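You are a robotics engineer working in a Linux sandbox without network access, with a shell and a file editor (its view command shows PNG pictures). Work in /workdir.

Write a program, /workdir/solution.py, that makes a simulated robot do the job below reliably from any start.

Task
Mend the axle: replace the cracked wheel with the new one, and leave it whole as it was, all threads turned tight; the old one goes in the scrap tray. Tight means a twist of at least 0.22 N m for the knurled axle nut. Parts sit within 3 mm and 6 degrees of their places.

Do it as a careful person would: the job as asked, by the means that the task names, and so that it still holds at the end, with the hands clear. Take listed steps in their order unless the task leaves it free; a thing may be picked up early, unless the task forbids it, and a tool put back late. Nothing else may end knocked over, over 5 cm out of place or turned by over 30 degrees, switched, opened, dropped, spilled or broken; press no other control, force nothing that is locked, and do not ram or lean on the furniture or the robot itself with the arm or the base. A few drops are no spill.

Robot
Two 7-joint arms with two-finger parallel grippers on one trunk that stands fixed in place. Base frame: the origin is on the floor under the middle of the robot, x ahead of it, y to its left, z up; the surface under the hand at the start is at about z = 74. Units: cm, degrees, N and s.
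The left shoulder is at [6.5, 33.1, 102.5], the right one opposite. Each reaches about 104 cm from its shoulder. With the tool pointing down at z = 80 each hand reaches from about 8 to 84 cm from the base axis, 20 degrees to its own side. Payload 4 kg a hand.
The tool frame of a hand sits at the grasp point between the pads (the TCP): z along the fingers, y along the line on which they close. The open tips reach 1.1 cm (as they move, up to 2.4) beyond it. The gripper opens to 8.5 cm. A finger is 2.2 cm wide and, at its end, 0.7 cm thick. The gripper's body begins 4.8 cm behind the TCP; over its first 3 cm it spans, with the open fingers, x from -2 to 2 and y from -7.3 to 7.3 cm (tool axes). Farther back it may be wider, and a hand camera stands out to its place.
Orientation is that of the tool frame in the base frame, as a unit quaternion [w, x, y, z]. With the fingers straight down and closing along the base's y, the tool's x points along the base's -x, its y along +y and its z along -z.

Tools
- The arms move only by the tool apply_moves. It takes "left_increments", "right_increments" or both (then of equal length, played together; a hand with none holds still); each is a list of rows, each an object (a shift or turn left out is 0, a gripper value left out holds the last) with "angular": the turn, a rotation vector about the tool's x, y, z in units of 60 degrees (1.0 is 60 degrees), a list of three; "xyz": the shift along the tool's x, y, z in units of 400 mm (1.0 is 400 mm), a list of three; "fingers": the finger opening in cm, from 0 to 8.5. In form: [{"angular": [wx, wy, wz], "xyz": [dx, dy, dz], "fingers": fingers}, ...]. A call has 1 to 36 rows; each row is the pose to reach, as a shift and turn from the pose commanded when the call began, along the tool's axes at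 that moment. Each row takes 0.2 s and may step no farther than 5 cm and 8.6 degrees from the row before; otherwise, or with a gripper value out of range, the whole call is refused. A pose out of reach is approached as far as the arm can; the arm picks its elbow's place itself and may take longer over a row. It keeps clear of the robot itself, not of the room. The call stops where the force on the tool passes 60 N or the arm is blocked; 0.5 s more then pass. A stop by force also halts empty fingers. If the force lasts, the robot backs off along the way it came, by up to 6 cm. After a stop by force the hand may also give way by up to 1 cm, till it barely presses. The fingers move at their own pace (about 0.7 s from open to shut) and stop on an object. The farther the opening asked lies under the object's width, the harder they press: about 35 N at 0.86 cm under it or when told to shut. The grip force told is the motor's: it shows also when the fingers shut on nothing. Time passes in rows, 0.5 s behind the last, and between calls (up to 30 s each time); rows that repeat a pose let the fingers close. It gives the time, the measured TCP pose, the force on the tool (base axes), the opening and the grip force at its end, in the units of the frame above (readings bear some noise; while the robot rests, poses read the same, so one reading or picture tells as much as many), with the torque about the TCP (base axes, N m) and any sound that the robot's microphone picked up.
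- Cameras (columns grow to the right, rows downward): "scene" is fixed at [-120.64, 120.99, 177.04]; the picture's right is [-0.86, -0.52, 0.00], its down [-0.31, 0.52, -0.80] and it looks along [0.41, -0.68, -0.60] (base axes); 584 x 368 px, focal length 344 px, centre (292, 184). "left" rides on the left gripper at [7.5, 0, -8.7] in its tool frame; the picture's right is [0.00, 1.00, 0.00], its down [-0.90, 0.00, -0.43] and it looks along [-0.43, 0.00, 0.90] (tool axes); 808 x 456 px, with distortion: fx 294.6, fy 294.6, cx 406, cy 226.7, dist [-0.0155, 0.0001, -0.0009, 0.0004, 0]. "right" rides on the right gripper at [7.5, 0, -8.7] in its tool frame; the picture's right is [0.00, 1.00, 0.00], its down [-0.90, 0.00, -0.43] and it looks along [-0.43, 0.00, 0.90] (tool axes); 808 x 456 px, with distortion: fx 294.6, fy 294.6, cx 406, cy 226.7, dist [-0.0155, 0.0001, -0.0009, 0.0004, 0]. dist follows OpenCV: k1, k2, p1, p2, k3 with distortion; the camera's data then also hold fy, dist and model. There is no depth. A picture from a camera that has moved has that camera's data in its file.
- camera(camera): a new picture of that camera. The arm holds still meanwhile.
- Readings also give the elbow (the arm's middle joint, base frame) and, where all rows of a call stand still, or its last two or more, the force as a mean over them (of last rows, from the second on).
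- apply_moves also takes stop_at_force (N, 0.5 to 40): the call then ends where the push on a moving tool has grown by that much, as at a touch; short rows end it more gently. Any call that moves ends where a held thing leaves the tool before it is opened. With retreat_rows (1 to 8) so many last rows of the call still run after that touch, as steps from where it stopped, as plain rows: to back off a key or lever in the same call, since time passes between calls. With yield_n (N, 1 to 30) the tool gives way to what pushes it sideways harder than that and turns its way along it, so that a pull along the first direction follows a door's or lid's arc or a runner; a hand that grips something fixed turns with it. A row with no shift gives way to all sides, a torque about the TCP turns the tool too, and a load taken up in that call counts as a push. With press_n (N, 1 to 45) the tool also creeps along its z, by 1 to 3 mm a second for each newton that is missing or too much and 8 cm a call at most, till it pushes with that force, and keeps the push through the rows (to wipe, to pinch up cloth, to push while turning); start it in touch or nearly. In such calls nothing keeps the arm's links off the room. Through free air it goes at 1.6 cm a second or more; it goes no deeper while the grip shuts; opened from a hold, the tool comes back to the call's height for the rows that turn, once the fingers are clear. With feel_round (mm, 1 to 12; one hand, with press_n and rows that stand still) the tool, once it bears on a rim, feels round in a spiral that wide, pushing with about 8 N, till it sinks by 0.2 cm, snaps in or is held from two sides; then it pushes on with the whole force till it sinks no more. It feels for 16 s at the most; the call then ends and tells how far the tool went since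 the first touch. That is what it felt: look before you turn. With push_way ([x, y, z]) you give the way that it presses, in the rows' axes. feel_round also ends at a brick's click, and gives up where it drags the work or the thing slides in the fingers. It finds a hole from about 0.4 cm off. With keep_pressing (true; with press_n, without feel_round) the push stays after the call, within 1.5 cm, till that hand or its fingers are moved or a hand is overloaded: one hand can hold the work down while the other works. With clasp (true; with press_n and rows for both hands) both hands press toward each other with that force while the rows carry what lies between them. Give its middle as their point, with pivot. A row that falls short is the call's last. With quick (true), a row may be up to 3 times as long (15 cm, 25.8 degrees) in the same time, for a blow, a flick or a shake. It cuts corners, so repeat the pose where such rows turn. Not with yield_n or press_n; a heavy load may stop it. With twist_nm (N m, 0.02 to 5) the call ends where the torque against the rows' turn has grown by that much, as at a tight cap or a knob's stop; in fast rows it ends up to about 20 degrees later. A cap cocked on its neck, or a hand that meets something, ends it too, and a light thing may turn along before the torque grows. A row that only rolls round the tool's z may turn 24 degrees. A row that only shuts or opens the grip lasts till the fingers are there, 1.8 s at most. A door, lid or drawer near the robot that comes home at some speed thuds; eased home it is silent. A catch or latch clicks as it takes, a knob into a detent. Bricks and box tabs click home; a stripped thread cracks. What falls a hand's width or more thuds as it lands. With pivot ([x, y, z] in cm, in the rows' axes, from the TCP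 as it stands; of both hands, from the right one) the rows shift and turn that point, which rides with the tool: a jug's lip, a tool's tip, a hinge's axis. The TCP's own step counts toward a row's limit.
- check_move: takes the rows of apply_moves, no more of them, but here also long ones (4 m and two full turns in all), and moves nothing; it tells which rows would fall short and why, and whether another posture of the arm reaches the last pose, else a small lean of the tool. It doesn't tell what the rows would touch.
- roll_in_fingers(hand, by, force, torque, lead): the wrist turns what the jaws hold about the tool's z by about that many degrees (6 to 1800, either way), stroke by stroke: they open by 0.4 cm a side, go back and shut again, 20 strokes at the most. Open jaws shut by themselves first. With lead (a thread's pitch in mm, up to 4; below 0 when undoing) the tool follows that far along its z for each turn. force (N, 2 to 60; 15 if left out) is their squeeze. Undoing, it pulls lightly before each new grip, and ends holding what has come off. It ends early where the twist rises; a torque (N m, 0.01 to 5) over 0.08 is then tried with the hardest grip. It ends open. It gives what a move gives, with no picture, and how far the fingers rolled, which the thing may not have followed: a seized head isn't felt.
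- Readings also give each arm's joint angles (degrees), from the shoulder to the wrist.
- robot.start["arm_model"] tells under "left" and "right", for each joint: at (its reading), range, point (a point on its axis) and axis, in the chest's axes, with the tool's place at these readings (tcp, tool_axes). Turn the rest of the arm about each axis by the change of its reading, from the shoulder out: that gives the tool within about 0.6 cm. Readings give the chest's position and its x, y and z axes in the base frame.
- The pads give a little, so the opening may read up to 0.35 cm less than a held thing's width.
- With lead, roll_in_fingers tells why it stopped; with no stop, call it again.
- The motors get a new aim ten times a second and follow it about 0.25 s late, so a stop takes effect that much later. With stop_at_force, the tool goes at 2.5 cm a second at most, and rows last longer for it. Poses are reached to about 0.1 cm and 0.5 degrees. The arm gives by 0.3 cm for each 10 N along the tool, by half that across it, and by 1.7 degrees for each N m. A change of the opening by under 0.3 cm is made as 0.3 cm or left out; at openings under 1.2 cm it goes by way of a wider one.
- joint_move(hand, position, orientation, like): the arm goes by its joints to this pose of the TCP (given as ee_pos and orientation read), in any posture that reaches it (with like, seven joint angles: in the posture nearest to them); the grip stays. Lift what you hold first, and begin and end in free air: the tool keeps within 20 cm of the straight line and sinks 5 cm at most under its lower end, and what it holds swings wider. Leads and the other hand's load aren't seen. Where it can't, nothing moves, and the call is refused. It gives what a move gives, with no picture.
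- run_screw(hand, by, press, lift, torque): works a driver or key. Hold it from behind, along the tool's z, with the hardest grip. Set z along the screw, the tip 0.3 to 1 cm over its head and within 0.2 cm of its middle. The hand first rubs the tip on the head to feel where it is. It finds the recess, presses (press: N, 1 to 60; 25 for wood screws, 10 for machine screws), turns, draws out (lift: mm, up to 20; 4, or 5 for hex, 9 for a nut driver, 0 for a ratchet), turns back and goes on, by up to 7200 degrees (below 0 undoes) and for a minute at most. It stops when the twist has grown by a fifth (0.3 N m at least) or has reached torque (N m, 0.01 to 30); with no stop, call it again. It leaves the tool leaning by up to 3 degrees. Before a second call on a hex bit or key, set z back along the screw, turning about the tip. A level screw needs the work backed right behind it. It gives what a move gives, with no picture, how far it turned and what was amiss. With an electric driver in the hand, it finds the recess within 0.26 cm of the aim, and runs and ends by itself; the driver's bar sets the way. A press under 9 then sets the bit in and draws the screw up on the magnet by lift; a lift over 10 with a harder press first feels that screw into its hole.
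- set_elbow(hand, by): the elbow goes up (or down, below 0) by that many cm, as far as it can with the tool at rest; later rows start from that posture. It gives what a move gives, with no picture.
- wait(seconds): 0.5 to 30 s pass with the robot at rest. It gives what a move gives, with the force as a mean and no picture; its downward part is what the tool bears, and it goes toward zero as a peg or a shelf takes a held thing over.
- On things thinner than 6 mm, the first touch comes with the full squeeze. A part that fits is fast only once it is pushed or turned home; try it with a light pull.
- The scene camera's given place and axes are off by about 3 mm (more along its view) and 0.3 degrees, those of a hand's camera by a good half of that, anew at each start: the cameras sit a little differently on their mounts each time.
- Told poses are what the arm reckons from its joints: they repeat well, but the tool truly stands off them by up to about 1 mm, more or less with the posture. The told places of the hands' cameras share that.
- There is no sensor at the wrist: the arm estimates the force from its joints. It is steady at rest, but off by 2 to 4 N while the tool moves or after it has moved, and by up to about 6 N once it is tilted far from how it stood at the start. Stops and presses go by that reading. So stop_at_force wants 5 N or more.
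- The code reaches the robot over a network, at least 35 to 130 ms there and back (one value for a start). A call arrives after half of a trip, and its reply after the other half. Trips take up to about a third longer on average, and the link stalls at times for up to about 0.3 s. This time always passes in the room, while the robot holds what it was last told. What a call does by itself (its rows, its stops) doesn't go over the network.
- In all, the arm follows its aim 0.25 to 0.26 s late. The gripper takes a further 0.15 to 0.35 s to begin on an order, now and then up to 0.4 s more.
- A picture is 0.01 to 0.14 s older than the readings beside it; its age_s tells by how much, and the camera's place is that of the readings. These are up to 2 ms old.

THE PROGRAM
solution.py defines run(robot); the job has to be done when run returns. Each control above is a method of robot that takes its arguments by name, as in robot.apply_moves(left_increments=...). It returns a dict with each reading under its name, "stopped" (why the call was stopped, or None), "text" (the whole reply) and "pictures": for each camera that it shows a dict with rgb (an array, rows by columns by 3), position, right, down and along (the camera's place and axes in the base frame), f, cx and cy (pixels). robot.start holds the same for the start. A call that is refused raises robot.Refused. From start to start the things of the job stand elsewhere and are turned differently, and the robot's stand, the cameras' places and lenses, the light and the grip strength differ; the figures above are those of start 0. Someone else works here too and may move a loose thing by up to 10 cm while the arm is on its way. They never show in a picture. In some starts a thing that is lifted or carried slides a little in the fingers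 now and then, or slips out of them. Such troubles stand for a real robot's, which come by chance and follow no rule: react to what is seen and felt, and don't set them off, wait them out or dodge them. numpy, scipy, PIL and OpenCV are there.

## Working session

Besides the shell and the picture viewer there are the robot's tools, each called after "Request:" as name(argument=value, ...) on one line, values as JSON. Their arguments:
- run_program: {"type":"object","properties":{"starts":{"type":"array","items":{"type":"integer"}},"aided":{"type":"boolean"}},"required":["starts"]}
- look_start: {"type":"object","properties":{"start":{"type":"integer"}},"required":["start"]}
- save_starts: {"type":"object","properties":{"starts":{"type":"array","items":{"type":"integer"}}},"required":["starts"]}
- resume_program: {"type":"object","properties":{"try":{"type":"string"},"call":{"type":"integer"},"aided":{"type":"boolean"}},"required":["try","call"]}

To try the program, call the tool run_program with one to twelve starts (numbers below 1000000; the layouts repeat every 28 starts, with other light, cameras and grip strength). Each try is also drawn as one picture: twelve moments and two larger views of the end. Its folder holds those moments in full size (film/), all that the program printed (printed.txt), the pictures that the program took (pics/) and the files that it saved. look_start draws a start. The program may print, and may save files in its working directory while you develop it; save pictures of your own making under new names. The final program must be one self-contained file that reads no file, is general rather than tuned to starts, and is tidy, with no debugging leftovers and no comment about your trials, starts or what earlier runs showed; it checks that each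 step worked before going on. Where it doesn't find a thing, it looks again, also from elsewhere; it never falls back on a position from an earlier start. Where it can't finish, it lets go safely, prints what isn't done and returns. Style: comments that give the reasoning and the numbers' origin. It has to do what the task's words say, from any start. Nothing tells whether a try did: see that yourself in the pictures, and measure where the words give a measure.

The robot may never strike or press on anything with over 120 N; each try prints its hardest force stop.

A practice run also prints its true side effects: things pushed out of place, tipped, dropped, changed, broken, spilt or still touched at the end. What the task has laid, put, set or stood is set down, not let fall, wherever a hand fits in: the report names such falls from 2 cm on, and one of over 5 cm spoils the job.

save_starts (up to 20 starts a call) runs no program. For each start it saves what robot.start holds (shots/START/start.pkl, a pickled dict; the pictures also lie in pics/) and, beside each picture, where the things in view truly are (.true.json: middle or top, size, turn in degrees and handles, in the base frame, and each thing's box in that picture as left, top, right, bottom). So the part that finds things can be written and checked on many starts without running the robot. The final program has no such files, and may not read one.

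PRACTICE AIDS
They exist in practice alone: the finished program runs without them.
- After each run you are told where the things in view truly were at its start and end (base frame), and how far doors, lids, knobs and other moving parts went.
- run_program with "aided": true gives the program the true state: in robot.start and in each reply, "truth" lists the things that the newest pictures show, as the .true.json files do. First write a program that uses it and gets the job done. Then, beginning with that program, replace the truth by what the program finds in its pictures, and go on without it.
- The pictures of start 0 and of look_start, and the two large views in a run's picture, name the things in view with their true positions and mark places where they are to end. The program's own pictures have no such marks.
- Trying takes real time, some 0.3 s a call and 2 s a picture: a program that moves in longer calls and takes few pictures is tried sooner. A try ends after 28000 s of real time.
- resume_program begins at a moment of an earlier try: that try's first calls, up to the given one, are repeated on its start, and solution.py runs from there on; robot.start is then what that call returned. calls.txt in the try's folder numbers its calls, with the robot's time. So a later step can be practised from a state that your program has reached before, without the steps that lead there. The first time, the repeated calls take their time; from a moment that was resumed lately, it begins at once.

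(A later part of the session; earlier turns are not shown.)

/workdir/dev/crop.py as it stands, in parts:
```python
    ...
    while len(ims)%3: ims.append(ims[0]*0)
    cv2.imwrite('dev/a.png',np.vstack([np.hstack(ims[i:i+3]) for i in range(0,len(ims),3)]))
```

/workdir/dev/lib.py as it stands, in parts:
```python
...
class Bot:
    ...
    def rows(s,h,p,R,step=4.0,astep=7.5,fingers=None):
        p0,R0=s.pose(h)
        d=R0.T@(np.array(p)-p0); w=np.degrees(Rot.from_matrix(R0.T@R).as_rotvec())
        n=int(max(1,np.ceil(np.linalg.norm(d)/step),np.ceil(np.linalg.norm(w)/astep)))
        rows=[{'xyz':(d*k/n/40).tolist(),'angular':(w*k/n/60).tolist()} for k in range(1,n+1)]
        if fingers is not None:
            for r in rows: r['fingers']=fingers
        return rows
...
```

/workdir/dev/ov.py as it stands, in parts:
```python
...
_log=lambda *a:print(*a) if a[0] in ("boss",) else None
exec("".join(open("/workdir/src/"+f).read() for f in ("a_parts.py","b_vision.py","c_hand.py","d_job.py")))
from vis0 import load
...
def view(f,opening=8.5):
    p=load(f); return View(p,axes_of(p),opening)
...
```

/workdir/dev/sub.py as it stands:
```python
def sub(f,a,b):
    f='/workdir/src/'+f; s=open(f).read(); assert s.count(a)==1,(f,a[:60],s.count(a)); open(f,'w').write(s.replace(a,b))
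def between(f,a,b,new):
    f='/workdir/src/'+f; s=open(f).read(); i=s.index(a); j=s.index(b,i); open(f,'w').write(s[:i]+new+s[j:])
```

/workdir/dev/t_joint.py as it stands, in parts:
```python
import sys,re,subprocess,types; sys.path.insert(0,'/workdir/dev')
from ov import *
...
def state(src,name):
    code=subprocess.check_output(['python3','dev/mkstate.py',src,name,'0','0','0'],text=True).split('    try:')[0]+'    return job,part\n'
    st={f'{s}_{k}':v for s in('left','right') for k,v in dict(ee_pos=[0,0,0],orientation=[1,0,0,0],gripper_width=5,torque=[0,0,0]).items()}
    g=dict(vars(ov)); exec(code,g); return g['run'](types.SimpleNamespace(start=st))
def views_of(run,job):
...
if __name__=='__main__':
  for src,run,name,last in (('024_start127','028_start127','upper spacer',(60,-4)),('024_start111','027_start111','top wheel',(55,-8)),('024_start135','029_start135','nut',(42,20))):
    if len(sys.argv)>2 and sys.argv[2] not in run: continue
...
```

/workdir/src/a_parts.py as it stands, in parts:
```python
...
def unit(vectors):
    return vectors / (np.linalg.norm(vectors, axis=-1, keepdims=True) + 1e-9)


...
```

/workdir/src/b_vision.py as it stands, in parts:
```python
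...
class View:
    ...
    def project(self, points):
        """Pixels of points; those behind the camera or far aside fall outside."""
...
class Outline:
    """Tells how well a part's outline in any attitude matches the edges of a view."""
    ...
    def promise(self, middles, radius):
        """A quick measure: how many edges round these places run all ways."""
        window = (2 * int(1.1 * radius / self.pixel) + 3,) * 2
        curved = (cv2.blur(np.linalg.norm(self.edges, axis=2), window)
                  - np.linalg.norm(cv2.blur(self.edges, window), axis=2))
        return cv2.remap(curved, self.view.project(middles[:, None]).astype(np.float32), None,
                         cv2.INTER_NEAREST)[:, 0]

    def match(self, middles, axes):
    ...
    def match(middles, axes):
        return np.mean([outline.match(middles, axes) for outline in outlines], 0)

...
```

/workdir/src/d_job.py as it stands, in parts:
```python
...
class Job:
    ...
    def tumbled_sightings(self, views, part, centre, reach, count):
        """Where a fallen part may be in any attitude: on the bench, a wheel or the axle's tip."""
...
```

```bash
cd /workdir; python3 - <<'E'
import sys; sys.path.insert(0,'/workdir/dev')
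from sub import *
sub('b_vision.py','''        return cv2.remap(curved, self.view.project(middles[:, None]).astype(np.float32), None,
                         cv2.INTER_NEAREST)[:, 0]
''','''        columns, rows = self.view.project(middles).astype(int).T
        return curved[rows.clip(0, curved.shape[0] - 1), columns.clip(0, curved.shape[1] - 1)]
''')
E
python3 dev/t_joint.py wc
```

```text
== 028_start127
wide 5 3.9s [59.8 -3.4 95.1][-0.0 -0.5 0.9] 0.56 [59.9 -3.4 95.1][-0.3 -0.4 0.9] 0.55 [63.9 -3.3 87.3][-0.1 0.2 1.0] 0.53 [63.8 -3.6 87.5][-0.3 -0.4 0.9] 0.53
wide 17 3.9s [71.6 -28.4 76.9][0.1 0.2 1.0] 0.33 [72.4 -28.9 75.5][-0.7 0.7 0.0] 0.32 [69.8 -26.8 79.3][0.1 0.2 1.0] 0.31 [70.5 -27.4 78.3][-0.9 0.5 0.0] 0.31
wide 36 3.9s [64.3 -3.3 87.5][0.4 0.2 0.9] 0.39 [62.9 -3.1 86.3][-0.8 0.6 0.0] 0.38 [64.3 -3.5 87.2][-0.2 0.9 0.5] 0.38 [64.2 -3.6 87.3][-0.3 0.0 1.0] 0.38
wide 50 4.0s [43.1 6.7 76.5][-0.3 0.0 1.0] 0.47 [43.1 6.7 76.5][0.3 0.0 1.0] 0.46 [42.9 6.7 76.7][0.5 0.0 0.9] 0.42 [69.7 7.6 75.1][-0.5 -0.5 -0.7] 0.41
wide 64 3.4s [63.8 -3.6 87.5][-0.4 -0.3 0.9] 0.43 [63.9 -3.3 87.5][0.5 0.0 0.9] 0.40 [63.7 -3.3 87.3][-0.1 -0.2 1.0] 0.40 [64.3 -3.4 87.5][-0.0 -0.5 0.9] 0.39
wide 83 3.6s [41.6 2.0 76.7][-0.0 -0.5 0.9] 0.25 [42.0 1.8 76.7][-0.3 -0.4 0.9] 0.22 [41.4 1.8 76.7][0.3 -0.4 0.9] 0.21 [41.5 1.6 76.5][0.1 -0.2 1.0] 0.19
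wide 97 3.4s [63.8 -3.6 87.3][-0.3 0.0 1.0] 0.42 [64.2 -3.2 86.3][-0.5 -0.9 -0.0] 0.41 [64.0 -3.1 87.0][0.0 0.0 1.0] 0.40 [59.6 -4.5 95.4][-0.2 -0.9 0.5] 0.40
(59.8, -3.1, 94.6) [7, 11, 13] 1.8s [59.9 -3.0 94.6][-0.1 0.6 0.8] 0.21 [59.9 -3.1 94.8][-0.3 -0.5 0.8] 0.20
(28.7, 25.7, 77.9) [20, 28, 33] 0.6s [32.5 27.3 78.7][0.5 -0.5 0.7] 0.06 [31.9 26.2 79.0][0.4 -0.7 0.5] 0.05
(58.0, 1.2, 87.5) [38, 40, 42] 1.9s [56.2 3.6 76.1][-0.2 0.1 1.0] 0.12 [56.0 3.7 76.3][-0.2 -0.2 1.0] 0.12
(63.3, -3.8, 87.3) [52, 54, 61] 1.9s [63.0 -2.8 86.5][-0.8 0.6 -0.0] 0.32 [63.8 -3.4 87.1][-0.0 -0.1 1.0] 0.29
(63.6, -0.3, 87.2) [66, 73, 78] 1.9s [63.0 -2.8 86.4][-0.8 0.6 -0.0] 0.29 [63.6 -3.7 87.6][-0.3 -0.4 0.9] 0.24
(32.6, 27.2, 79.3) [86, 90, 93] 2.0s [31.2 27.9 79.2][0.4 0.1 0.9] 0.12 [31.2 28.1 79.1][-0.9 -0.1 0.4] 0.11
== 027_start111
wide 6 2.1s [59.0 0.8 97.8][-0.9 0.0 0.5] 0.71 [61.4 0.5 97.3][0.3 -0.4 0.9] 0.60 [60.2 -0.9 98.7][0.3 -0.7 0.7] 0.52 [66.5 15.1 80.1][-0.4 0.2 0.9] 0.51
wide 16 2.3s [67.8 -33.5 78.8][0.0 0.0 1.0] 0.28 [56.7 16.9 81.5][-0.3 0.0 1.0] 0.21 [64.1 -29.6 81.0][-0.8 0.6 0.0] 0.21 [55.6 -0.3 89.7][0.1 -0.2 1.0] 0.21
wide 19 2.0s [60.2 15.4 81.5][0.1 -0.2 1.0] 0.39 [59.3 15.9 81.5][-0.3 0.0 1.0] 0.39 [58.6 18.6 82.7][0.0 0.5 0.9] 0.38 [58.8 18.3 83.6][-0.5 0.5 0.7] 0.38
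wide 29 2.0s [61.2 2.7 91.4][-0.6 -0.8 -0.0] 0.50 [68.9 15.5 81.0][0.5 -0.5 0.7] 0.48 [63.4 4.1 90.9][0.3 -0.4 0.9] 0.47 [63.5 6.2 90.4][0.1 -0.2 1.0] 0.46
wide 42 1.9s [59.0 1.0 91.8][0.5 0.5 0.7] 0.38 [51.2 3.4 81.3][0.7 0.6 0.5] 0.35 [59.3 -2.7 92.1][0.2 -0.9 0.5] 0.35 [61.0 -0.3 91.8][0.5 0.5 0.7] 0.31
wide 51 1.9s [56.0 20.1 82.7][-0.4 0.2 0.9] 0.75 [56.4 18.9 82.7][-0.3 -0.4 0.9] 0.75 [54.9 19.6 83.6][-0.7 -0.3 0.7] 0.73 [54.8 19.8 83.9][-0.8 0.3 0.5] 0.61
wide 61 1.8s [58.0 -0.8 89.7][-0.3 0.0 1.0] 0.41 [57.9 -2.3 89.7][0.1 -0.2 1.0] 0.38 [56.7 13.8 82.2][-0.1 -0.2 1.0] 0.36 [58.4 17.2 81.5][-0.3 0.0 1.0] 0.35
(61.0, 0.1, 99.3) [9, 11, 13] 1.0s [61.7 0.3 97.2][0.3 -0.4 0.8] 0.52 [61.7 0.2 97.3][0.3 -0.4 0.8] 0.52
(58.9, 18.6, 82.7) [21, 23, 25] 0.4s [59.6 20.0 78.5][-0.2 -0.0 1.0] 0.66 [59.1 19.3 79.7][-0.1 -0.1 1.0] 0.47
(66.1, 15.9, 78.4) [32, 35, 38] 0.6s [61.1 20.3 82.4][0.4 0.3 0.9] 0.31 [60.7 19.8 83.6][-0.3 -0.1 1.0] 0.26
(58.7, 1.0, 91.8) [45, 47, 49] 1.0s [59.6 3.1 87.7][-0.1 -0.1 1.0] 0.35 [61.4 -0.1 97.3][0.4 -0.4 0.8] 0.32
(55.9, 18.7, 83.6) [53, 55, 57] 0.6s [57.7 18.3 81.5][0.0 0.0 1.0] 0.60 [56.5 17.4 83.4][0.1 0.1 1.0] 0.54
== 029_start135
wide 3 3.2s [45.6 20.0 76.0][0.3 0.0 1.0] 0.35 [45.6 21.1 76.0][0.3 0.0 1.0] 0.33 [45.7 20.0 76.3][-0.4 0.2 0.9] 0.32 [44.6 19.8 75.8][-1.0 -0.0 -0.0] 0.31
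wide 17 3.2s [45.2 19.6 76.0][-0.1 -0.2 1.0] 0.36 [45.2 19.5 76.0][0.1 0.2 1.0] 0.32 [44.9 19.6 76.4][-0.8 0.3 0.5] 0.31 [44.0 20.0 76.4][-0.9 0.0 0.5] 0.31
wide 28 4.2s [46.8 16.4 75.8][1.0 0.1 0.0] 0.25 [44.7 21.2 76.4][0.8 -0.3 0.5] 0.25 [45.7 20.1 75.8][1.0 0.1 0.0] 0.25 [46.6 16.8 76.4][-0.8 0.3 0.5] 0.23
wide 43 2.0s [44.3 21.9 75.8][-1.0 -0.1 -0.0] 0.41 [44.3 21.2 75.8][-1.0 -0.1 -0.0] 0.33 [45.0 22.4 76.4][-0.7 0.3 0.7] 0.29 [45.7 19.8 76.0][-0.1 -0.2 1.0] 0.28
wide 69 2.2s [33.5 1.2 76.0][0.3 0.0 1.0] 0.87 [33.5 1.2 76.0][-0.3 0.0 1.0] 0.83 [33.5 1.3 76.3][-0.0 -0.5 0.9] 0.82 [33.5 1.2 76.3][0.0 0.5 0.9] 0.79
wide 97 2.1s [35.7 0.7 76.0][0.3 0.0 1.0] 0.87 [35.6 0.7 76.0][-0.1 0.2 1.0] 0.86 [35.7 0.6 76.3][-0.0 -0.5 0.9] 0.82 [35.6 0.8 76.3][-0.4 -0.3 0.9] 0.74
(60.5, 28.4, 78.4) [6, 10, 14] 2.2s [57.6 28.8 79.0][-0.4 0.3 0.9] 0.05 [57.2 31.2 79.3][-0.3 0.9 0.1] 0.05
(64.6, 26.2, 75.6) [20, 24, 28] 1.9s [65.0 29.6 78.8][0.3 0.6 0.8] 0.06 [65.5 30.0 78.9][0.3 0.5 0.8] 0.05
(60.0, 21.8, 78.9) [32, 36, 40] 2.3s [57.0 18.9 76.1][-0.6 -0.8 0.1] 0.08 [57.4 20.0 76.5][-0.7 -0.1 0.7] 0.07
```

```bash
cd /workdir; cat > dev/t_x.py <<'E'
import sys; sys.path.insert(0,'/workdir/dev')
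from t_joint import *
def over(v,kind,s,r,size=230):
    mid=s.top-s.axis*kind.height/2
    o=Outline(v,kind,mid); p=v.project(mid[None])[0]; d=(mid-v.origin)@v.axes[2]; half=r/d*295; z=size/half
    M=np.array([[z,0,size-z*p[0]],[0,z,size-z*p[1]]])
    im=cv2.warpAffine(np.ascontiguousarray(v.picture['rgb'][:,:,::-1]),M,(2*size,2*size),flags=cv2.INTER_CUBIC)
    eye=unit(v.origin-mid); near=np.sign(eye@s.axis)*s.axis; ac=unit(np.cross(near,eye)); F=np.stack([near,np.cross(ac,near),ac])
    for a in o.arcs:
        q=v.project(mid+a@F)@M[:,:2].T+M[:,2]; cv2.polylines(im,[np.int32(q)],False,(0,0,255),1)
    cv2.putText(im,'%.2f'%o.match(mid[None],s.axis)[0],(2,14),0,0.5,(0,255,0),1); return im
rows=[]
for src,run,name,k in (('024_start127','028_start127','upper spacer',3),('024_start111','027_start111','top wheel',0)):
    job,part=state(src,name); G,W=views_of(run,job); g,vs=G[k]; vs=[v for _,v in vs]
    S=job.tumbled_sightings(vs,part,np.array(g),3,4)
    rows.append(np.hstack([over(v,part.kind,S[0],part.kind.radius*1.6+1) for v in vs]))
cv2.imwrite('dev/a.png',np.vstack(rows))
E
python3 dev/t_x.py; cp dev/t_x.py dev/t_outl.py
```

```text
(no output)
```

View /workdir/dev/a.png

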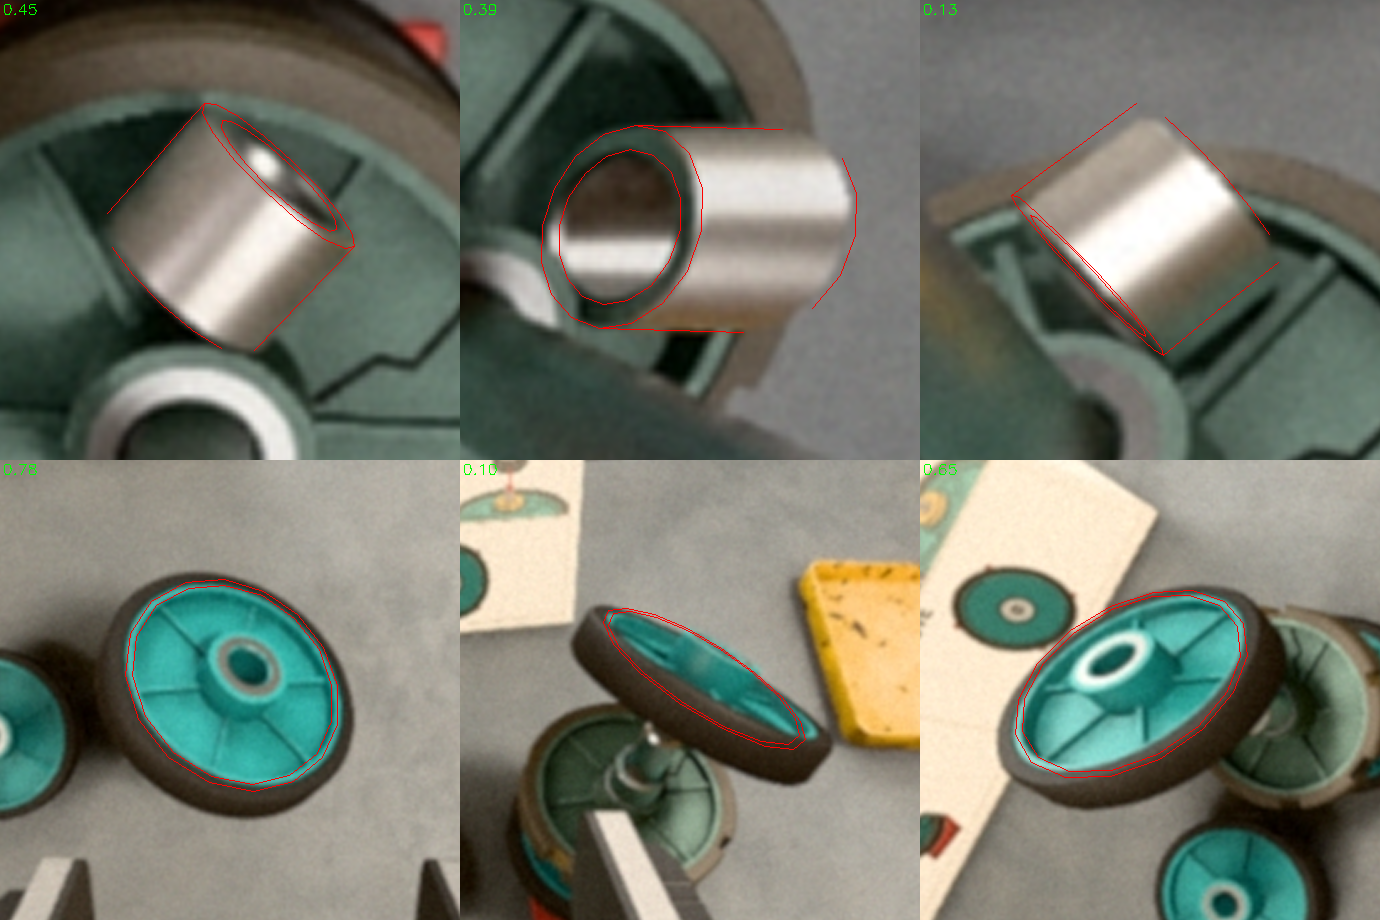

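```bash
cd /workdir; ls; wc -l src/*.py; cat build.sh; cat src/a_parts.py
```

```text
__pycache__
build.sh
dev
old
pics
runs
shots
solution.py
src
start0
  125 src/a_parts.py
  366 src/b_vision.py
  238 src/c_hand.py
  733 src/d_job.py
 1462 total
#!/bin/bash
# ./build.sh dev|final
cd /workdir
if [ "$1" = dev ]; then cat src/a_parts.py src/b_vision.py src/c_hand.py src/d_job.py $2 dev/harness.py > solution.py
else cat src/a_parts.py src/b_vision.py src/c_hand.py src/d_job.py | grep -v '#DEV' > solution.py; fi
python3 -m py_compile solution.py && wc -l solution.py
"""Replace the cracked wheel on the upright idler axle.

The leaflet gives the stack from the foot up: wheel, spacer, wheel, spacer,
wheel, washer, nut. Everything above the cracked wheel is parked on the bench,
the cracked wheel goes in the scrap tray, and the stack is built up again with
the spare. All parts are round, so they are found and measured by fitting their
known circles to the edges in the hand cameras' pictures.

Units: cm, degrees, N and N m, in the base frame unless a comment says otherwise.
"""

from contextlib import suppress
from dataclasses import dataclass, field, replace
from itertools import product

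import cv2
import numpy as np
from scipy.spatial.transform import Rotation

UP = np.array([0.0, 0.0, 1.0])

# The robot, from its description.
BENCH = 74.0
SHOULDER = {"left": np.array([6.5, 33.1, 102.5]), "right": np.array([6.5, -33.1, 102.5])}
CAMERA_MOUNT = np.array([7.5, 0.0, -8.7])  # in the tool frame
CLEAR_SIGHT = np.array([-0.31, 0.0, 0.95])  # midway between the fingers and the picture's top
PAD_HALF_WIDTH = 1.1
TIP_REACH = 2.35  # finger tips beyond the TCP at openings of 3 to 4 cm
PALM = (2.0, -4.8)  # front edge of the gripper's body, tool x and z
MAX_ROWS = 36
# From the joints' places in the arm's model: TCP to wrist, and shoulder to wrist
# with the elbow a little short of either stop.
HAND_LENGTH = 31.0
ARM_LENGTH = (26.0, 72.7)

# The shaft stands 9 cm above the middle wheel's hub and would meet the palm of
# an upright hand. At this lean it passes the palm by 1 cm, the camera rides 4 cm
# above its tip, and the camera looks straight down the bore of what is held.
LEAN = 38.0
# Beyond these leans the camera or the box opposite to it comes within 3 cm of the bench.
LEAN_RANGE = (-25.0, 55.0)


@dataclass(frozen=True)
class Kind:
    """A round part, as measured in close pictures of it."""

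    width: float  # of the cylinder that the fingers take
    height: float
    bite: float  # how far the finger tips reach down from its top
    lean: float  # of the hand that takes it
    rings: tuple  # edges seen from above: radius, depth under the top, polarity
    steps: tuple  # its upper side from the axis out: outer radius, depth under the top

    @property
    def radius(self):
        return self.steps[-1][0]

    def stand(self, tilt):
        """How high its middle lies over a floor that it touches with this tilt."""
        sin, cos = np.abs([np.sin(np.radians(tilt)), np.cos(np.radians(tilt))])
        return max(radius * sin + (self.height / 2 - depth) * cos for radius, depth in self.steps)


# Polarity -1 or +1: darker or brighter outward. Bare metal mirrors the room and
# may be either, which is 0. A wheel shows its teal rim and the hub's steel ring.
WHEEL = Kind(4.0, 4.4, 1.3, LEAN, ((5.6, 1.1, -1), (5.28, 1.1, 1), (1.69, 0, 0), (1.17, 0, 0)),
             ((2.0, 0), (5.28, 1.8), (6.55, 1.1)))
RIM = replace(WHEEL, rings=WHEEL.rings[:2])  # a wheel whose hub is hidden
SPACER = Kind(3.0, 2.2, 1.9, LEAN, ((1.5, 0, 0), (1.14, 0, 0)), ((1.5, 0),))
# From straight above, the dark floor of its bore shows better than the bore's mouth.
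SPACER_BORE = replace(SPACER, rings=((1.5, 0, 0), (1.14, 2.2, 0)))
WASHER = Kind(3.2, 0.5, 0.47, 0.0, ((1.58, 0, 0), (0.59, 0, 0)), ((1.6, 0),))
NUT = Kind(3.55, 1.6, 1.35, 0.0, ((1.75, 0, 0), (0.52, 0, 0)), ((1.8, 0),))
# The nut's underside has a low boss, which bears on the washer.
NUT_UNDERSIDE = replace(NUT, rings=((1.75, 0.4, 0), (0.52, 0, 0)))
BOSS_RADIUS = 1.25

# The axle: the lowest wheel rests on a collar, and the tight nut ends flush with the tip.
COLLAR = BENCH + 1.6
SHAFT_RADIUS = 1.1
SHAFT_TOP = BENCH + 19.2
THREAD_RADIUS = 0.5
AXLE_TIP = BENCH + 21.3
PITCH = 0.15  # M10
THREAD_LENGTH = 0.95  # how far the nut rises before it comes free
TIGHT = 0.22  # from the task
STACK = (("lowest wheel", WHEEL), ("lower spacer", SPACER), ("middle wheel", WHEEL),
         ("upper spacer", SPACER), ("top wheel", WHEEL), ("washer", WASHER), ("nut", NUT))

# Finger tips and what they hold travel at this height, just over the axle.
CRUISE = AXLE_TIP + 1.5

TRAY_SIDE = 18.0
TRAY_RIM = BENCH + 2.8
TRAY_FLOOR = BENCH + 0.4


def point(xy, z):
    return np.array([xy[0], xy[1], z], float)


def apart(a, b):
    """Level distance between two places."""
    return float(np.hypot(a[0] - b[0], a[1] - b[1]))


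def turn(axis, degrees):
    return Rotation.from_euler(axis, degrees, degrees=True).as_matrix()


def unit(vectors):
    return vectors / (np.linalg.norm(vectors, axis=-1, keepdims=True) + 1e-9)


def heading(azimuth):
    return turn("z", azimuth)[:, 0]


def tilt_of(axis):
    return float(np.degrees(np.arccos(np.clip(axis[2], -1.0, 1.0))))


def azimuth_of(vector):
    return float(np.degrees(np.arctan2(vector[1], vector[0])))
```

```bash
cd /workdir; cat src/b_vision.py
```

```text
# ---------------------------------------------------------------- seeing


@dataclass
class Sighting:
    """Where a round part is, and which share of its rings' edges showed there."""

    top: np.ndarray
    axis: np.ndarray
    quality: float


@dataclass
class Tray:
    """The square scrap tray."""

    middle: np.ndarray
    yaw: float

    def beyond(self, points):
        """How far points lie outside its rim; below 0 they are in it."""
        return np.abs((points[..., :2] - self.middle) @ turn("z", self.yaw)[:2, :2]).max(-1) - TRAY_SIDE / 2


class View:
    """A hand camera's picture, with the hand as it stood."""

    def __init__(self, picture, tool_axes, opening, trim=np.zeros(3)):
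        self.picture = picture
        self.tool_axes = tool_axes
        self.opening = opening
        self.origin = np.asarray(picture["position"], float) + tool_axes @ trim
        self.axes = np.array([picture[k] for k in ("right", "down", "along")], float)
        self.rgb = cv2.GaussianBlur(np.asarray(picture["rgb"], np.float32), (0, 0), 0.8)

    def project(self, points):
        """Pixels of points; those behind the camera or far aside fall outside."""
        x, y, z = np.moveaxis((points - self.origin) @ self.axes.T, -1, 0)
        x, y = x / np.maximum(z, 1e-3), y / np.maximum(z, 1e-3)
        pic = self.picture
        k1, k2, p1, p2, k3 = pic.get("dist", np.zeros(5))
        r2 = np.minimum(x * x + y * y, 4.0)
        gain = 1 + r2 * (k1 + r2 * (k2 + r2 * k3))
        u = x * gain + 2 * p1 * x * y + p2 * (r2 + 2 * x * x)
        v = y * gain + 2 * p2 * x * y + p1 * (r2 + 2 * y * y)
        pixels = np.stack([pic["cx"] + pic["f"] * u,
                           pic["cy"] + pic.get("fy", pic["f"]) * v], -1)
        pixels[(z < 1) | (r2 >= 4.0)] = -1000
        return pixels

    def sample(self, pixels):
        pixels = pixels.astype(np.float32)
        return cv2.remap(self.rgb, pixels[..., 0], pixels[..., 1], cv2.INTER_CUBIC,
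                         borderMode=cv2.BORDER_REPLICATE)

    def shows(self, points):
        """Which points lie in the picture and aren't behind the own fingers."""
        pixels = self.project(points)
        size = np.array(self.rgb.shape[1::-1])
        inside = np.all((pixels > 3) & (pixels < size - 4), -1)
        # Each ray, as shares of its length, against the slab that the fingers fill.
        x, y, z = np.moveaxis((points - self.origin) @ self.tool_axes, -1, 0)
        back, ahead = np.maximum(-x, 1e-3), np.maximum(z, 1e-3)
        enters = (CAMERA_MOUNT[0] - PAD_HALF_WIDTH) / back
        leaves = np.minimum((CAMERA_MOUNT[0] + PAD_HALF_WIDTH) / back,
                            np.minimum((TIP_REACH - CAMERA_MOUNT[2]) / ahead, 1.0))
        finger = (leaves > enters) & (np.abs(y) * leaves > self.opening / 2 - 0.1)
        palm = z * (CAMERA_MOUNT[0] - PALM[0]) / back < PALM[1] - CAMERA_MOUNT[2]
        return inside & ~finger & ~palm

    def plan(self, centre, reach, cell):
        """The level plane through centre as a map: its points, colours and what shows."""
        steps = np.arange(-int(reach / cell), int(reach / cell) + 1) * cell
        points = centre + np.stack(np.broadcast_arrays(steps[None], steps[:, None], 0), -1)
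        return points, self.sample(self.project(points)), self.shows(points)

    def colour(self, top, depth, inner, outer):
        """Median colour of a level band round a part's axis."""
        band = np.stack([circle(top, UP, r, depth) for r in np.linspace(inner, outer, 6)])
        colours = self.sample(self.project(band))[self.shows(band)]
        return np.median(colours, 0) if len(colours) else np.ones(3)


def circle(top, axis, radius, depth, count=72):
    # Crossed with a skew direction, which no part's axis is likely to hit.
    across = unit(np.cross(axis, [0.8, 0.5, -0.3]))
    angles = np.linspace(0, 2 * np.pi, count, endpoint=False)[:, None]
    return (top - depth * axis
            + radius * (np.cos(angles) * across + np.sin(angles) * np.cross(axis, across)))


def edge_directions(colours):
    """Cosine and sine of twice the angle of each pixel's slope, and near 0 without an edge.

    Doubling the angle makes dark-to-bright and bright-to-dark the same.
    """
    gx = cv2.Sobel(colours, cv2.CV_32F, 1, 0) / 8
    gy = cv2.Sobel(colours, cv2.CV_32F, 0, 1) / 8
    # Grain gives slopes of 1 to 2 levels a pixel, a dim edge about 10.
    return (np.stack([(gx * gx - gy * gy).sum(2), 2 * (gx * gy).sum(2)])
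            / ((gx * gx + gy * gy).sum(2) + 6.0 ** 2))


def ring_candidates(view, kind, guess, reach, count):
    """Tops of the best matches of a part's rings within reach of guess, at its height.

    Edges count by how well they run along the ring, so straight edges and texture
    cancel out.
    """
    depth = kind.rings[0][1]
    radii = [radius for radius, d, _ in kind.rings if d == depth]
    # One cell to a pixel, but no more cells than about 500 across.
    span = reach + radii[0] + 0.5
    cell = max((view.origin[2] - guess[2] + depth) / view.picture["f"], span / 250)
    points, colours, shows = view.plan(guess - depth * UP, span, cell)
    cos2, sin2 = edge_directions(colours) * shows
    half = int(radii[0] / cell) + 3
    y, x = np.mgrid[-half:half + 1, -half:half + 1]
    bands = [np.exp(-0.5 * (np.hypot(x, y) - r / cell) ** 2) for r in radii]
    kernel = sum(band / band.sum() for band in bands) / len(bands)
    angle = 2 * np.arctan2(y, x)
    score = (cv2.filter2D(cos2, -1, kernel * np.cos(angle))
             + cv2.filter2D(sin2, -1, kernel * np.sin(angle)))
    found = []
    free = np.linalg.norm(points[..., :2] - guess[:2], axis=-1) <= reach
    for _ in range(count):
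        best = np.unravel_index(np.argmax(np.where(free, score, -1)), score.shape)
        if not free[best] or score[best] < 0.15:
            break
        found.append(points[best] + depth * UP)
        free &= np.linalg.norm(points - points[best], axis=-1) > radii[0] / 3
    return found


def fit_rings(view, kind, guess, slack, tilt_slack, guessed_axis=UP):
    """Fit a part's rings to the picture's edges, from a guess within 2 or 3 pixels.

    slack (x, y, z) and tilt_slack tell how far its place and tilt are expected to
    differ from the guess.
    """
    sideways = circle(np.zeros(3), guessed_axis, 1.0, 0.0, 4)[:2]

    def pose(q):
        return guess + q[:3], unit(guessed_axis + q[3:] @ sideways)

    def outline(q):
        return np.vstack([circle(*pose(q), r, d) for r, d, _ in kind.rings])

    polarity = np.repeat([ring[2] for ring in kind.rings], 72)[:, None]
    prior = np.diag(1 / np.array([*slack, *np.radians([tilt_slack] * 2)]) ** 2)
    steps = np.arange(-5, 5.01, 0.25)
    middles = steps[2:-2]
    q = np.zeros(5)
    for window in (3.0, 2.5, 2.0, 1.5, 1.5, 1.5):
        pixels = view.project(outline(q))
        shows = view.shows(outline(q))
        rings = pixels.reshape(-1, 72, 2)
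        along = (np.roll(rings, -1, 1) - np.roll(rings, 1, 1)).reshape(-1, 2)
        normal = unit(along[:, ::-1] * (-1, 1))
        profile = view.sample(pixels[:, None] + steps[:, None] * normal[:, None])
        slope = profile[:, 4:] - profile[:, :-4]
        # Green and blue carry the rim's contrast to the tyre and the dish.
        strength = np.where(polarity == 0, np.linalg.norm(slope, axis=2),
                            polarity * slope[..., 1:].sum(2))
        peaks = np.zeros_like(strength)
        inner = strength[:, 1:-1]
        peaks[:, 1:-1] = inner * ((inner >= strength[:, :-2]) & (inner >= strength[:, 2:]))
        best = np.argmax(peaks * np.exp(-0.5 * (middles / window) ** 2), 1)
        miss = middles[best]
        edge = shows & (peaks[np.arange(len(best)), best] > 4.0)
        rates = np.stack([((view.project(outline(q + 1e-3 * e)) - pixels) * normal).sum(1)
                          for e in np.eye(5)], 1) / 1e-3
        # Neighbouring points err together, so each counts as a 1.5 pixel measurement.
        weight = edge / (1 + (2 * miss / window) ** 2) ** 2 / 1.5 ** 2
        q += np.linalg.solve(rates.T @ (weight[:, None] * rates) + prior,
                             rates.T @ (weight * miss) - prior @ q)
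    # Chamfers make an edge uncertain by 0.7 mm, which from close by is over a pixel.
    near = max(1.0, 0.07 * view.picture["f"] / np.linalg.norm(guess - view.origin))
    hits = (edge & (np.abs(miss) <= near)).reshape(-1, 72).sum(1)
    shown = np.maximum(shows.reshape(-1, 72).sum(1), 30)
    # The geometric mean stays low where only one of the rings matches something.
    return Sighting(*pose(q), float(np.prod(hits / shown) ** (1 / len(hits))))


def sightings(view, kind, guess, reach, rises=(0.0,), slack=0.1, tilt_slack=0.5, count=3):
    """The parts of this kind that show near guess or risen from it, best first."""
    found = [fit_rings(view, kind, top, (2.0, 2.0, slack), tilt_slack)
             for rise in rises
             for top in ring_candidates(view, kind, guess + rise * UP, reach, count)]
    return sorted((s for s in found if s.quality > 0.55), key=lambda s: -s.quality)


def sighting_on_axle(view, kind, lowest, highest):
    """The part of this kind that shows on the upright line from lowest to highest, or None."""
    # These steps move the rings by 2 or 3 pixels, which the fit can make up.
    found = [fit_rings(view, kind, point(lowest, z), (0.07, 0.07, 0.5), 2.0)
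             for z in np.arange(lowest[2], highest + 0.1, 0.3 if kind.lean else 0.2)]
    _log('axle fits',[(np.round(s.top-lowest,2).tolist(),round(s.quality,2)) for s in sorted(found,key=lambda s:-s.quality)[:4]])#DEV
    # The bare hub and the thread draw nearly the same rings as the washer.
    return max((s for s in found if s.quality > 0.72 and apart(s.top, lowest) < 0.4
                and s.top[2] > lowest[2] - 0.3 and (kind is not WASHER or shows_brass(view, s.top))),
               key=lambda s: s.quality, default=None)


def agreement(views, kind, seen, slack, tilt_slack):
    """A sighting as it holds up when it is fitted closely to each view in turn."""
    fits = []
    for view in views:
        seen = fit_rings(view, kind, seen.top, (0.3, 0.3, slack), tilt_slack, seen.axis)
        fits.append(seen)
    return Sighting(np.mean([fit.top for fit in fits], 0), unit(sum(fit.axis for fit in fits)),
                    min(fit.quality for fit in fits))


class Outline:
    """Tells how well a part's outline in any attitude matches the edges of a view."""

    def __init__(self, view, kind, near):
        self.view = view
        self.pixel = np.linalg.norm(near - view.origin) / view.picture["f"]
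        edges = np.dstack(edge_directions(view.rgb))
        if kind is not WHEEL:
            # Ribs and hubs lie wholly in teal. Against the bench's grey, a worn wheel
            # has a fifth more green than red.
            red, green, _ = np.moveaxis(view.rgb / np.median(view.rgb, (0, 1)), -1, 0)
            edges[cv2.erode(np.uint8(green > 1.1 * red), np.ones((5, 5))) > 0] = 0
        # The blur makes up for the steps of the attitudes, which matter more for a large part.
        self.edges = cv2.GaussianBlur(edges, (0, 0), max(0.8, 0.035 * kind.radius / self.pixel))

        # Runs of points round its middle: along its axis, toward the eye, and across.
        def arc(radius, depth, start):
            angles = np.radians(np.linspace(start, start + 90, 5))
            return np.stack([np.full(5, kind.height / 2 - depth),
                             radius * np.cos(angles), radius * np.sin(angles)], 1)

        arcs = [arc(radius, depth, start) for radius, depth, _ in kind.rings[:2]
                for start in (-45, 45, 135, 225)]
        if kind in (NUT, SPACER):
            wall = kind.height - (NUT_UNDERSIDE.rings[0][1] / 2 if kind is NUT else 0.0)
            arcs += [np.linspace(arc(kind.radius, 0, side)[0], arc(kind.radius, wall, side)[0], 5)
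                     for side in (-90, 90)]
            arcs.append(arc(kind.radius, wall, -45))
        self.arcs = np.array(arcs)

    def promise(self, middles, radius):
        """A quick measure: how many edges round these places run all ways."""
        window = (2 * int(1.1 * radius / self.pixel) + 3,) * 2
        curved = (cv2.blur(np.linalg.norm(self.edges, axis=2), window)
                  - np.linalg.norm(cv2.blur(self.edges, window), axis=2))
        columns, rows = self.view.project(middles).astype(int).T
        return curved[rows.clip(0, curved.shape[0] - 1), columns.clip(0, curved.shape[1] - 1)]

    def match(self, middles, axes):
        eye = unit(self.view.origin - middles)
        facing = (eye * axes).sum(1, keepdims=True)
        near = np.sign(facing) * axes
        across = unit(np.cross(near, eye))
        frames = np.stack([near, np.cross(across, near), across], 1)
        runs = self.view.project(middles[:, None] + self.arcs.reshape(-1, 3) @ frames)
        runs = runs.astype(np.float32).reshape(len(middles), -1, 5, 2)
        at = ((runs[:, :, 1:] + runs[:, :, :-1]) / 2).reshape(len(middles), -1, 2)
        dx, dy = np.moveaxis(np.diff(runs, axis=2).reshape(at.shape), -1, 0)
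        cos2, sin2 = np.moveaxis(cv2.remap(self.edges, at, None, cv2.INTER_LINEAR), -1, 0)
        along = ((dy * dy - dx * dx) * cos2 - 2 * dx * dy * sin2) / (dx * dx + dy * dy + 0.05)
        # Roots of the arcs' matches favour an outline that shows all round.
        roots = np.sqrt(np.maximum(along.reshape(len(middles), -1, 4).mean(2), 0))
        # Seen edge-on, the rings fit any straight edge, and the wall has to tell.
        share = np.clip(2 * np.abs(facing[:, 0]) - 0.4, 0.0, 1.0)
        wall = roots[:, 8:].min(1) if len(self.arcs) > 8 else 0.0
        return roots.mean(1) * (share * roots[:, :8].mean(1) + (1 - share) * wall)


def tumbled_candidates(views, kind, floor, count):
    """The best matches of a part that rests in any attitude on one of the floor's points."""
    outlines = [Outline(view, kind, np.median(floor, 0)) for view in views]

    def match(middles, axes):
        return np.mean([outline.match(middles, axes) for outline in outlines], 0)

    promise = sum(outline.promise(floor + kind.height / 2 * UP, kind.radius) for outline in outlines)
    floor = floor[np.argsort(-promise)[:4000 // len(views)]]
    found = []
    for tilt, ways in ((0, 1), (15, 6), (30, 12), (45, 16), (60, 18), (90, 24)):
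        middles = floor + kind.stand(tilt) * UP
        for azimuth in np.arange(ways) * (180 if tilt == 90 else 360) / ways:
            axis = turn("z", azimuth) @ turn("y", tilt) @ UP
            scores = match(middles, axis)
            found += [(scores[i], middles[i], axis) for i in np.argsort(-scores)[:8]]
    best = []
    for score, middle, axis in sorted(found, key=lambda f: -f[0]):
        if len(best) < count and all(apart(middle, other) > kind.radius / 4 or abs(axis @ way) < 0.9
                                     for _, other, way in best):
            best.append((score, middle, axis))
    results = []
    jolts = np.random.default_rng(0).normal(size=(2, 300, 3)) * (np.arange(300) > 0)[:, None]
    for score, middle, axis in best:
        # With several views, a climb to the best match tells the height and the tilt too.
        for size in 0.1 * 0.75 ** np.arange(8) if len(views) > 1 else ():
            middles, axes = middle + size * kind.radius * jolts[0], unit(axis + 1.5 * size * jolts[1])
            scores = match(middles, axes)
            score, middle, axis = (values[np.argmax(scores)] for values in (scores, middles, axes))
        # Its top is taken to be the end that shows best.
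        axis = axis * np.sign(max((axis @ unit(view.origin - middle) for view in views), key=abs))
        results.append(Sighting(middle + axis * kind.height / 2, axis, float(score)))
    return sorted(results, key=lambda s: -s.quality)


def shows_boss(view, seen):
    """Whether a nut shows its underside, where the boss's edge draws a thin line."""
    radii = BOSS_RADIUS + np.arange(-0.35, 0.26, 0.04)
    rings = np.stack([circle(seen.top, seen.axis, radius, 0.1) for radius in radii], 1)
    grey = view.sample(view.project(rings)).mean(2)
    bend = np.abs(grey[:, :-6] - 2 * grey[:, 3:-3] + grey[:, 6:]).max(1)
    _log('boss',np.round(np.percentile(bend,[50,80]),1))#DEV
    # On the plain upper face this stays under 5 levels; the line gives 20 or more.
    return np.percentile(bend, 80) > 13


def shows_brass(view, top):
    red, _, blue = view.colour(top, 0.0, 0.8, 1.4)
    # The share is 0.45 or more for the washer, and under 0.2 for steel in any light.
    return red - blue > 0.32 * red


def wear(view, top):
    """Above 0 for a worn wheel, whose teal has faded and whose black tyre has greyed."""
    red, green, blue = view.colour(top, 1.6, 2.8, 4.6)
    teal = ((green + blue) / 2 - red) / max(green, blue, 1.0)
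    grey = view.colour(top, 1.1, 5.8, 6.1)[1] / max(view.colour(top, 1.1, 5.38, 5.5)[1], 1.0)
    _log('wear',round(teal,2),round(grey,2))#DEV
    # teal is about 0.5 when sound and 0.15 when worn; grey is 0.3 and 0.7.
    return float(grey - teal - 0.2)


def find_tray(view, guess, reach, cover=None):
    """The yellow square near guess, or None.

    cover is the top of a wheel that hides a part of it.
    """
    cell = 0.3
    points, colours, shows = view.plan(point(guess, TRAY_RIM), reach + TRAY_SIDE, cell)
    if cover is not None:
        tyre = cover - WHEEL.rings[0][1] * UP
        share = (view.origin[2] - tyre[2]) / (view.origin[2] - TRAY_RIM)
        crossing = view.origin + share * (points - view.origin)
        shows &= np.linalg.norm(crossing - tyre, axis=-1) > WHEEL.radius + 0.1
    red, green, blue = np.moveaxis(colours, -1, 0)
    # The tray stays above 0.3 in glare; tinted paper and bench stay under 0.12.
    yellow = (((red + green) / 2 - blue > 0.2 * red) & (green > 0.6 * red)
              & (red > 40) & shows).astype(np.float32)
    other = shows.astype(np.float32) - yellow
    half = int(TRAY_SIDE / cell)
    offsets = np.dstack(np.mgrid[-half:half + 1, -half:half + 1][::-1]) * cell
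    near = np.linalg.norm(points[..., :2] - guess[:2], axis=-1) <= reach
    best = (0.0, None)
    for yaw in range(0, 90, 5):
        out = Tray(np.zeros(2), yaw).beyond(offsets)
        square, border = (out <= 0).astype(np.float32), ((out > 0) & (out < 3)).astype(np.float32)
        score = cv2.filter2D(yellow, -1, square - border) - cv2.filter2D(other, -1, square)
        at = np.unravel_index(np.argmax(np.where(near, score, -1)), score.shape)
        # The yellow must make up half of what shows of the square, and some 10 cm2 at least.
        shown = cv2.filter2D(yellow + other, -1, square)[at]
        if score[at] > max(best[0], 0.5 * shown, 10 / cell ** 2):
            best = (score[at], Tray(points[at][:2], yaw))
    return best[1]
```

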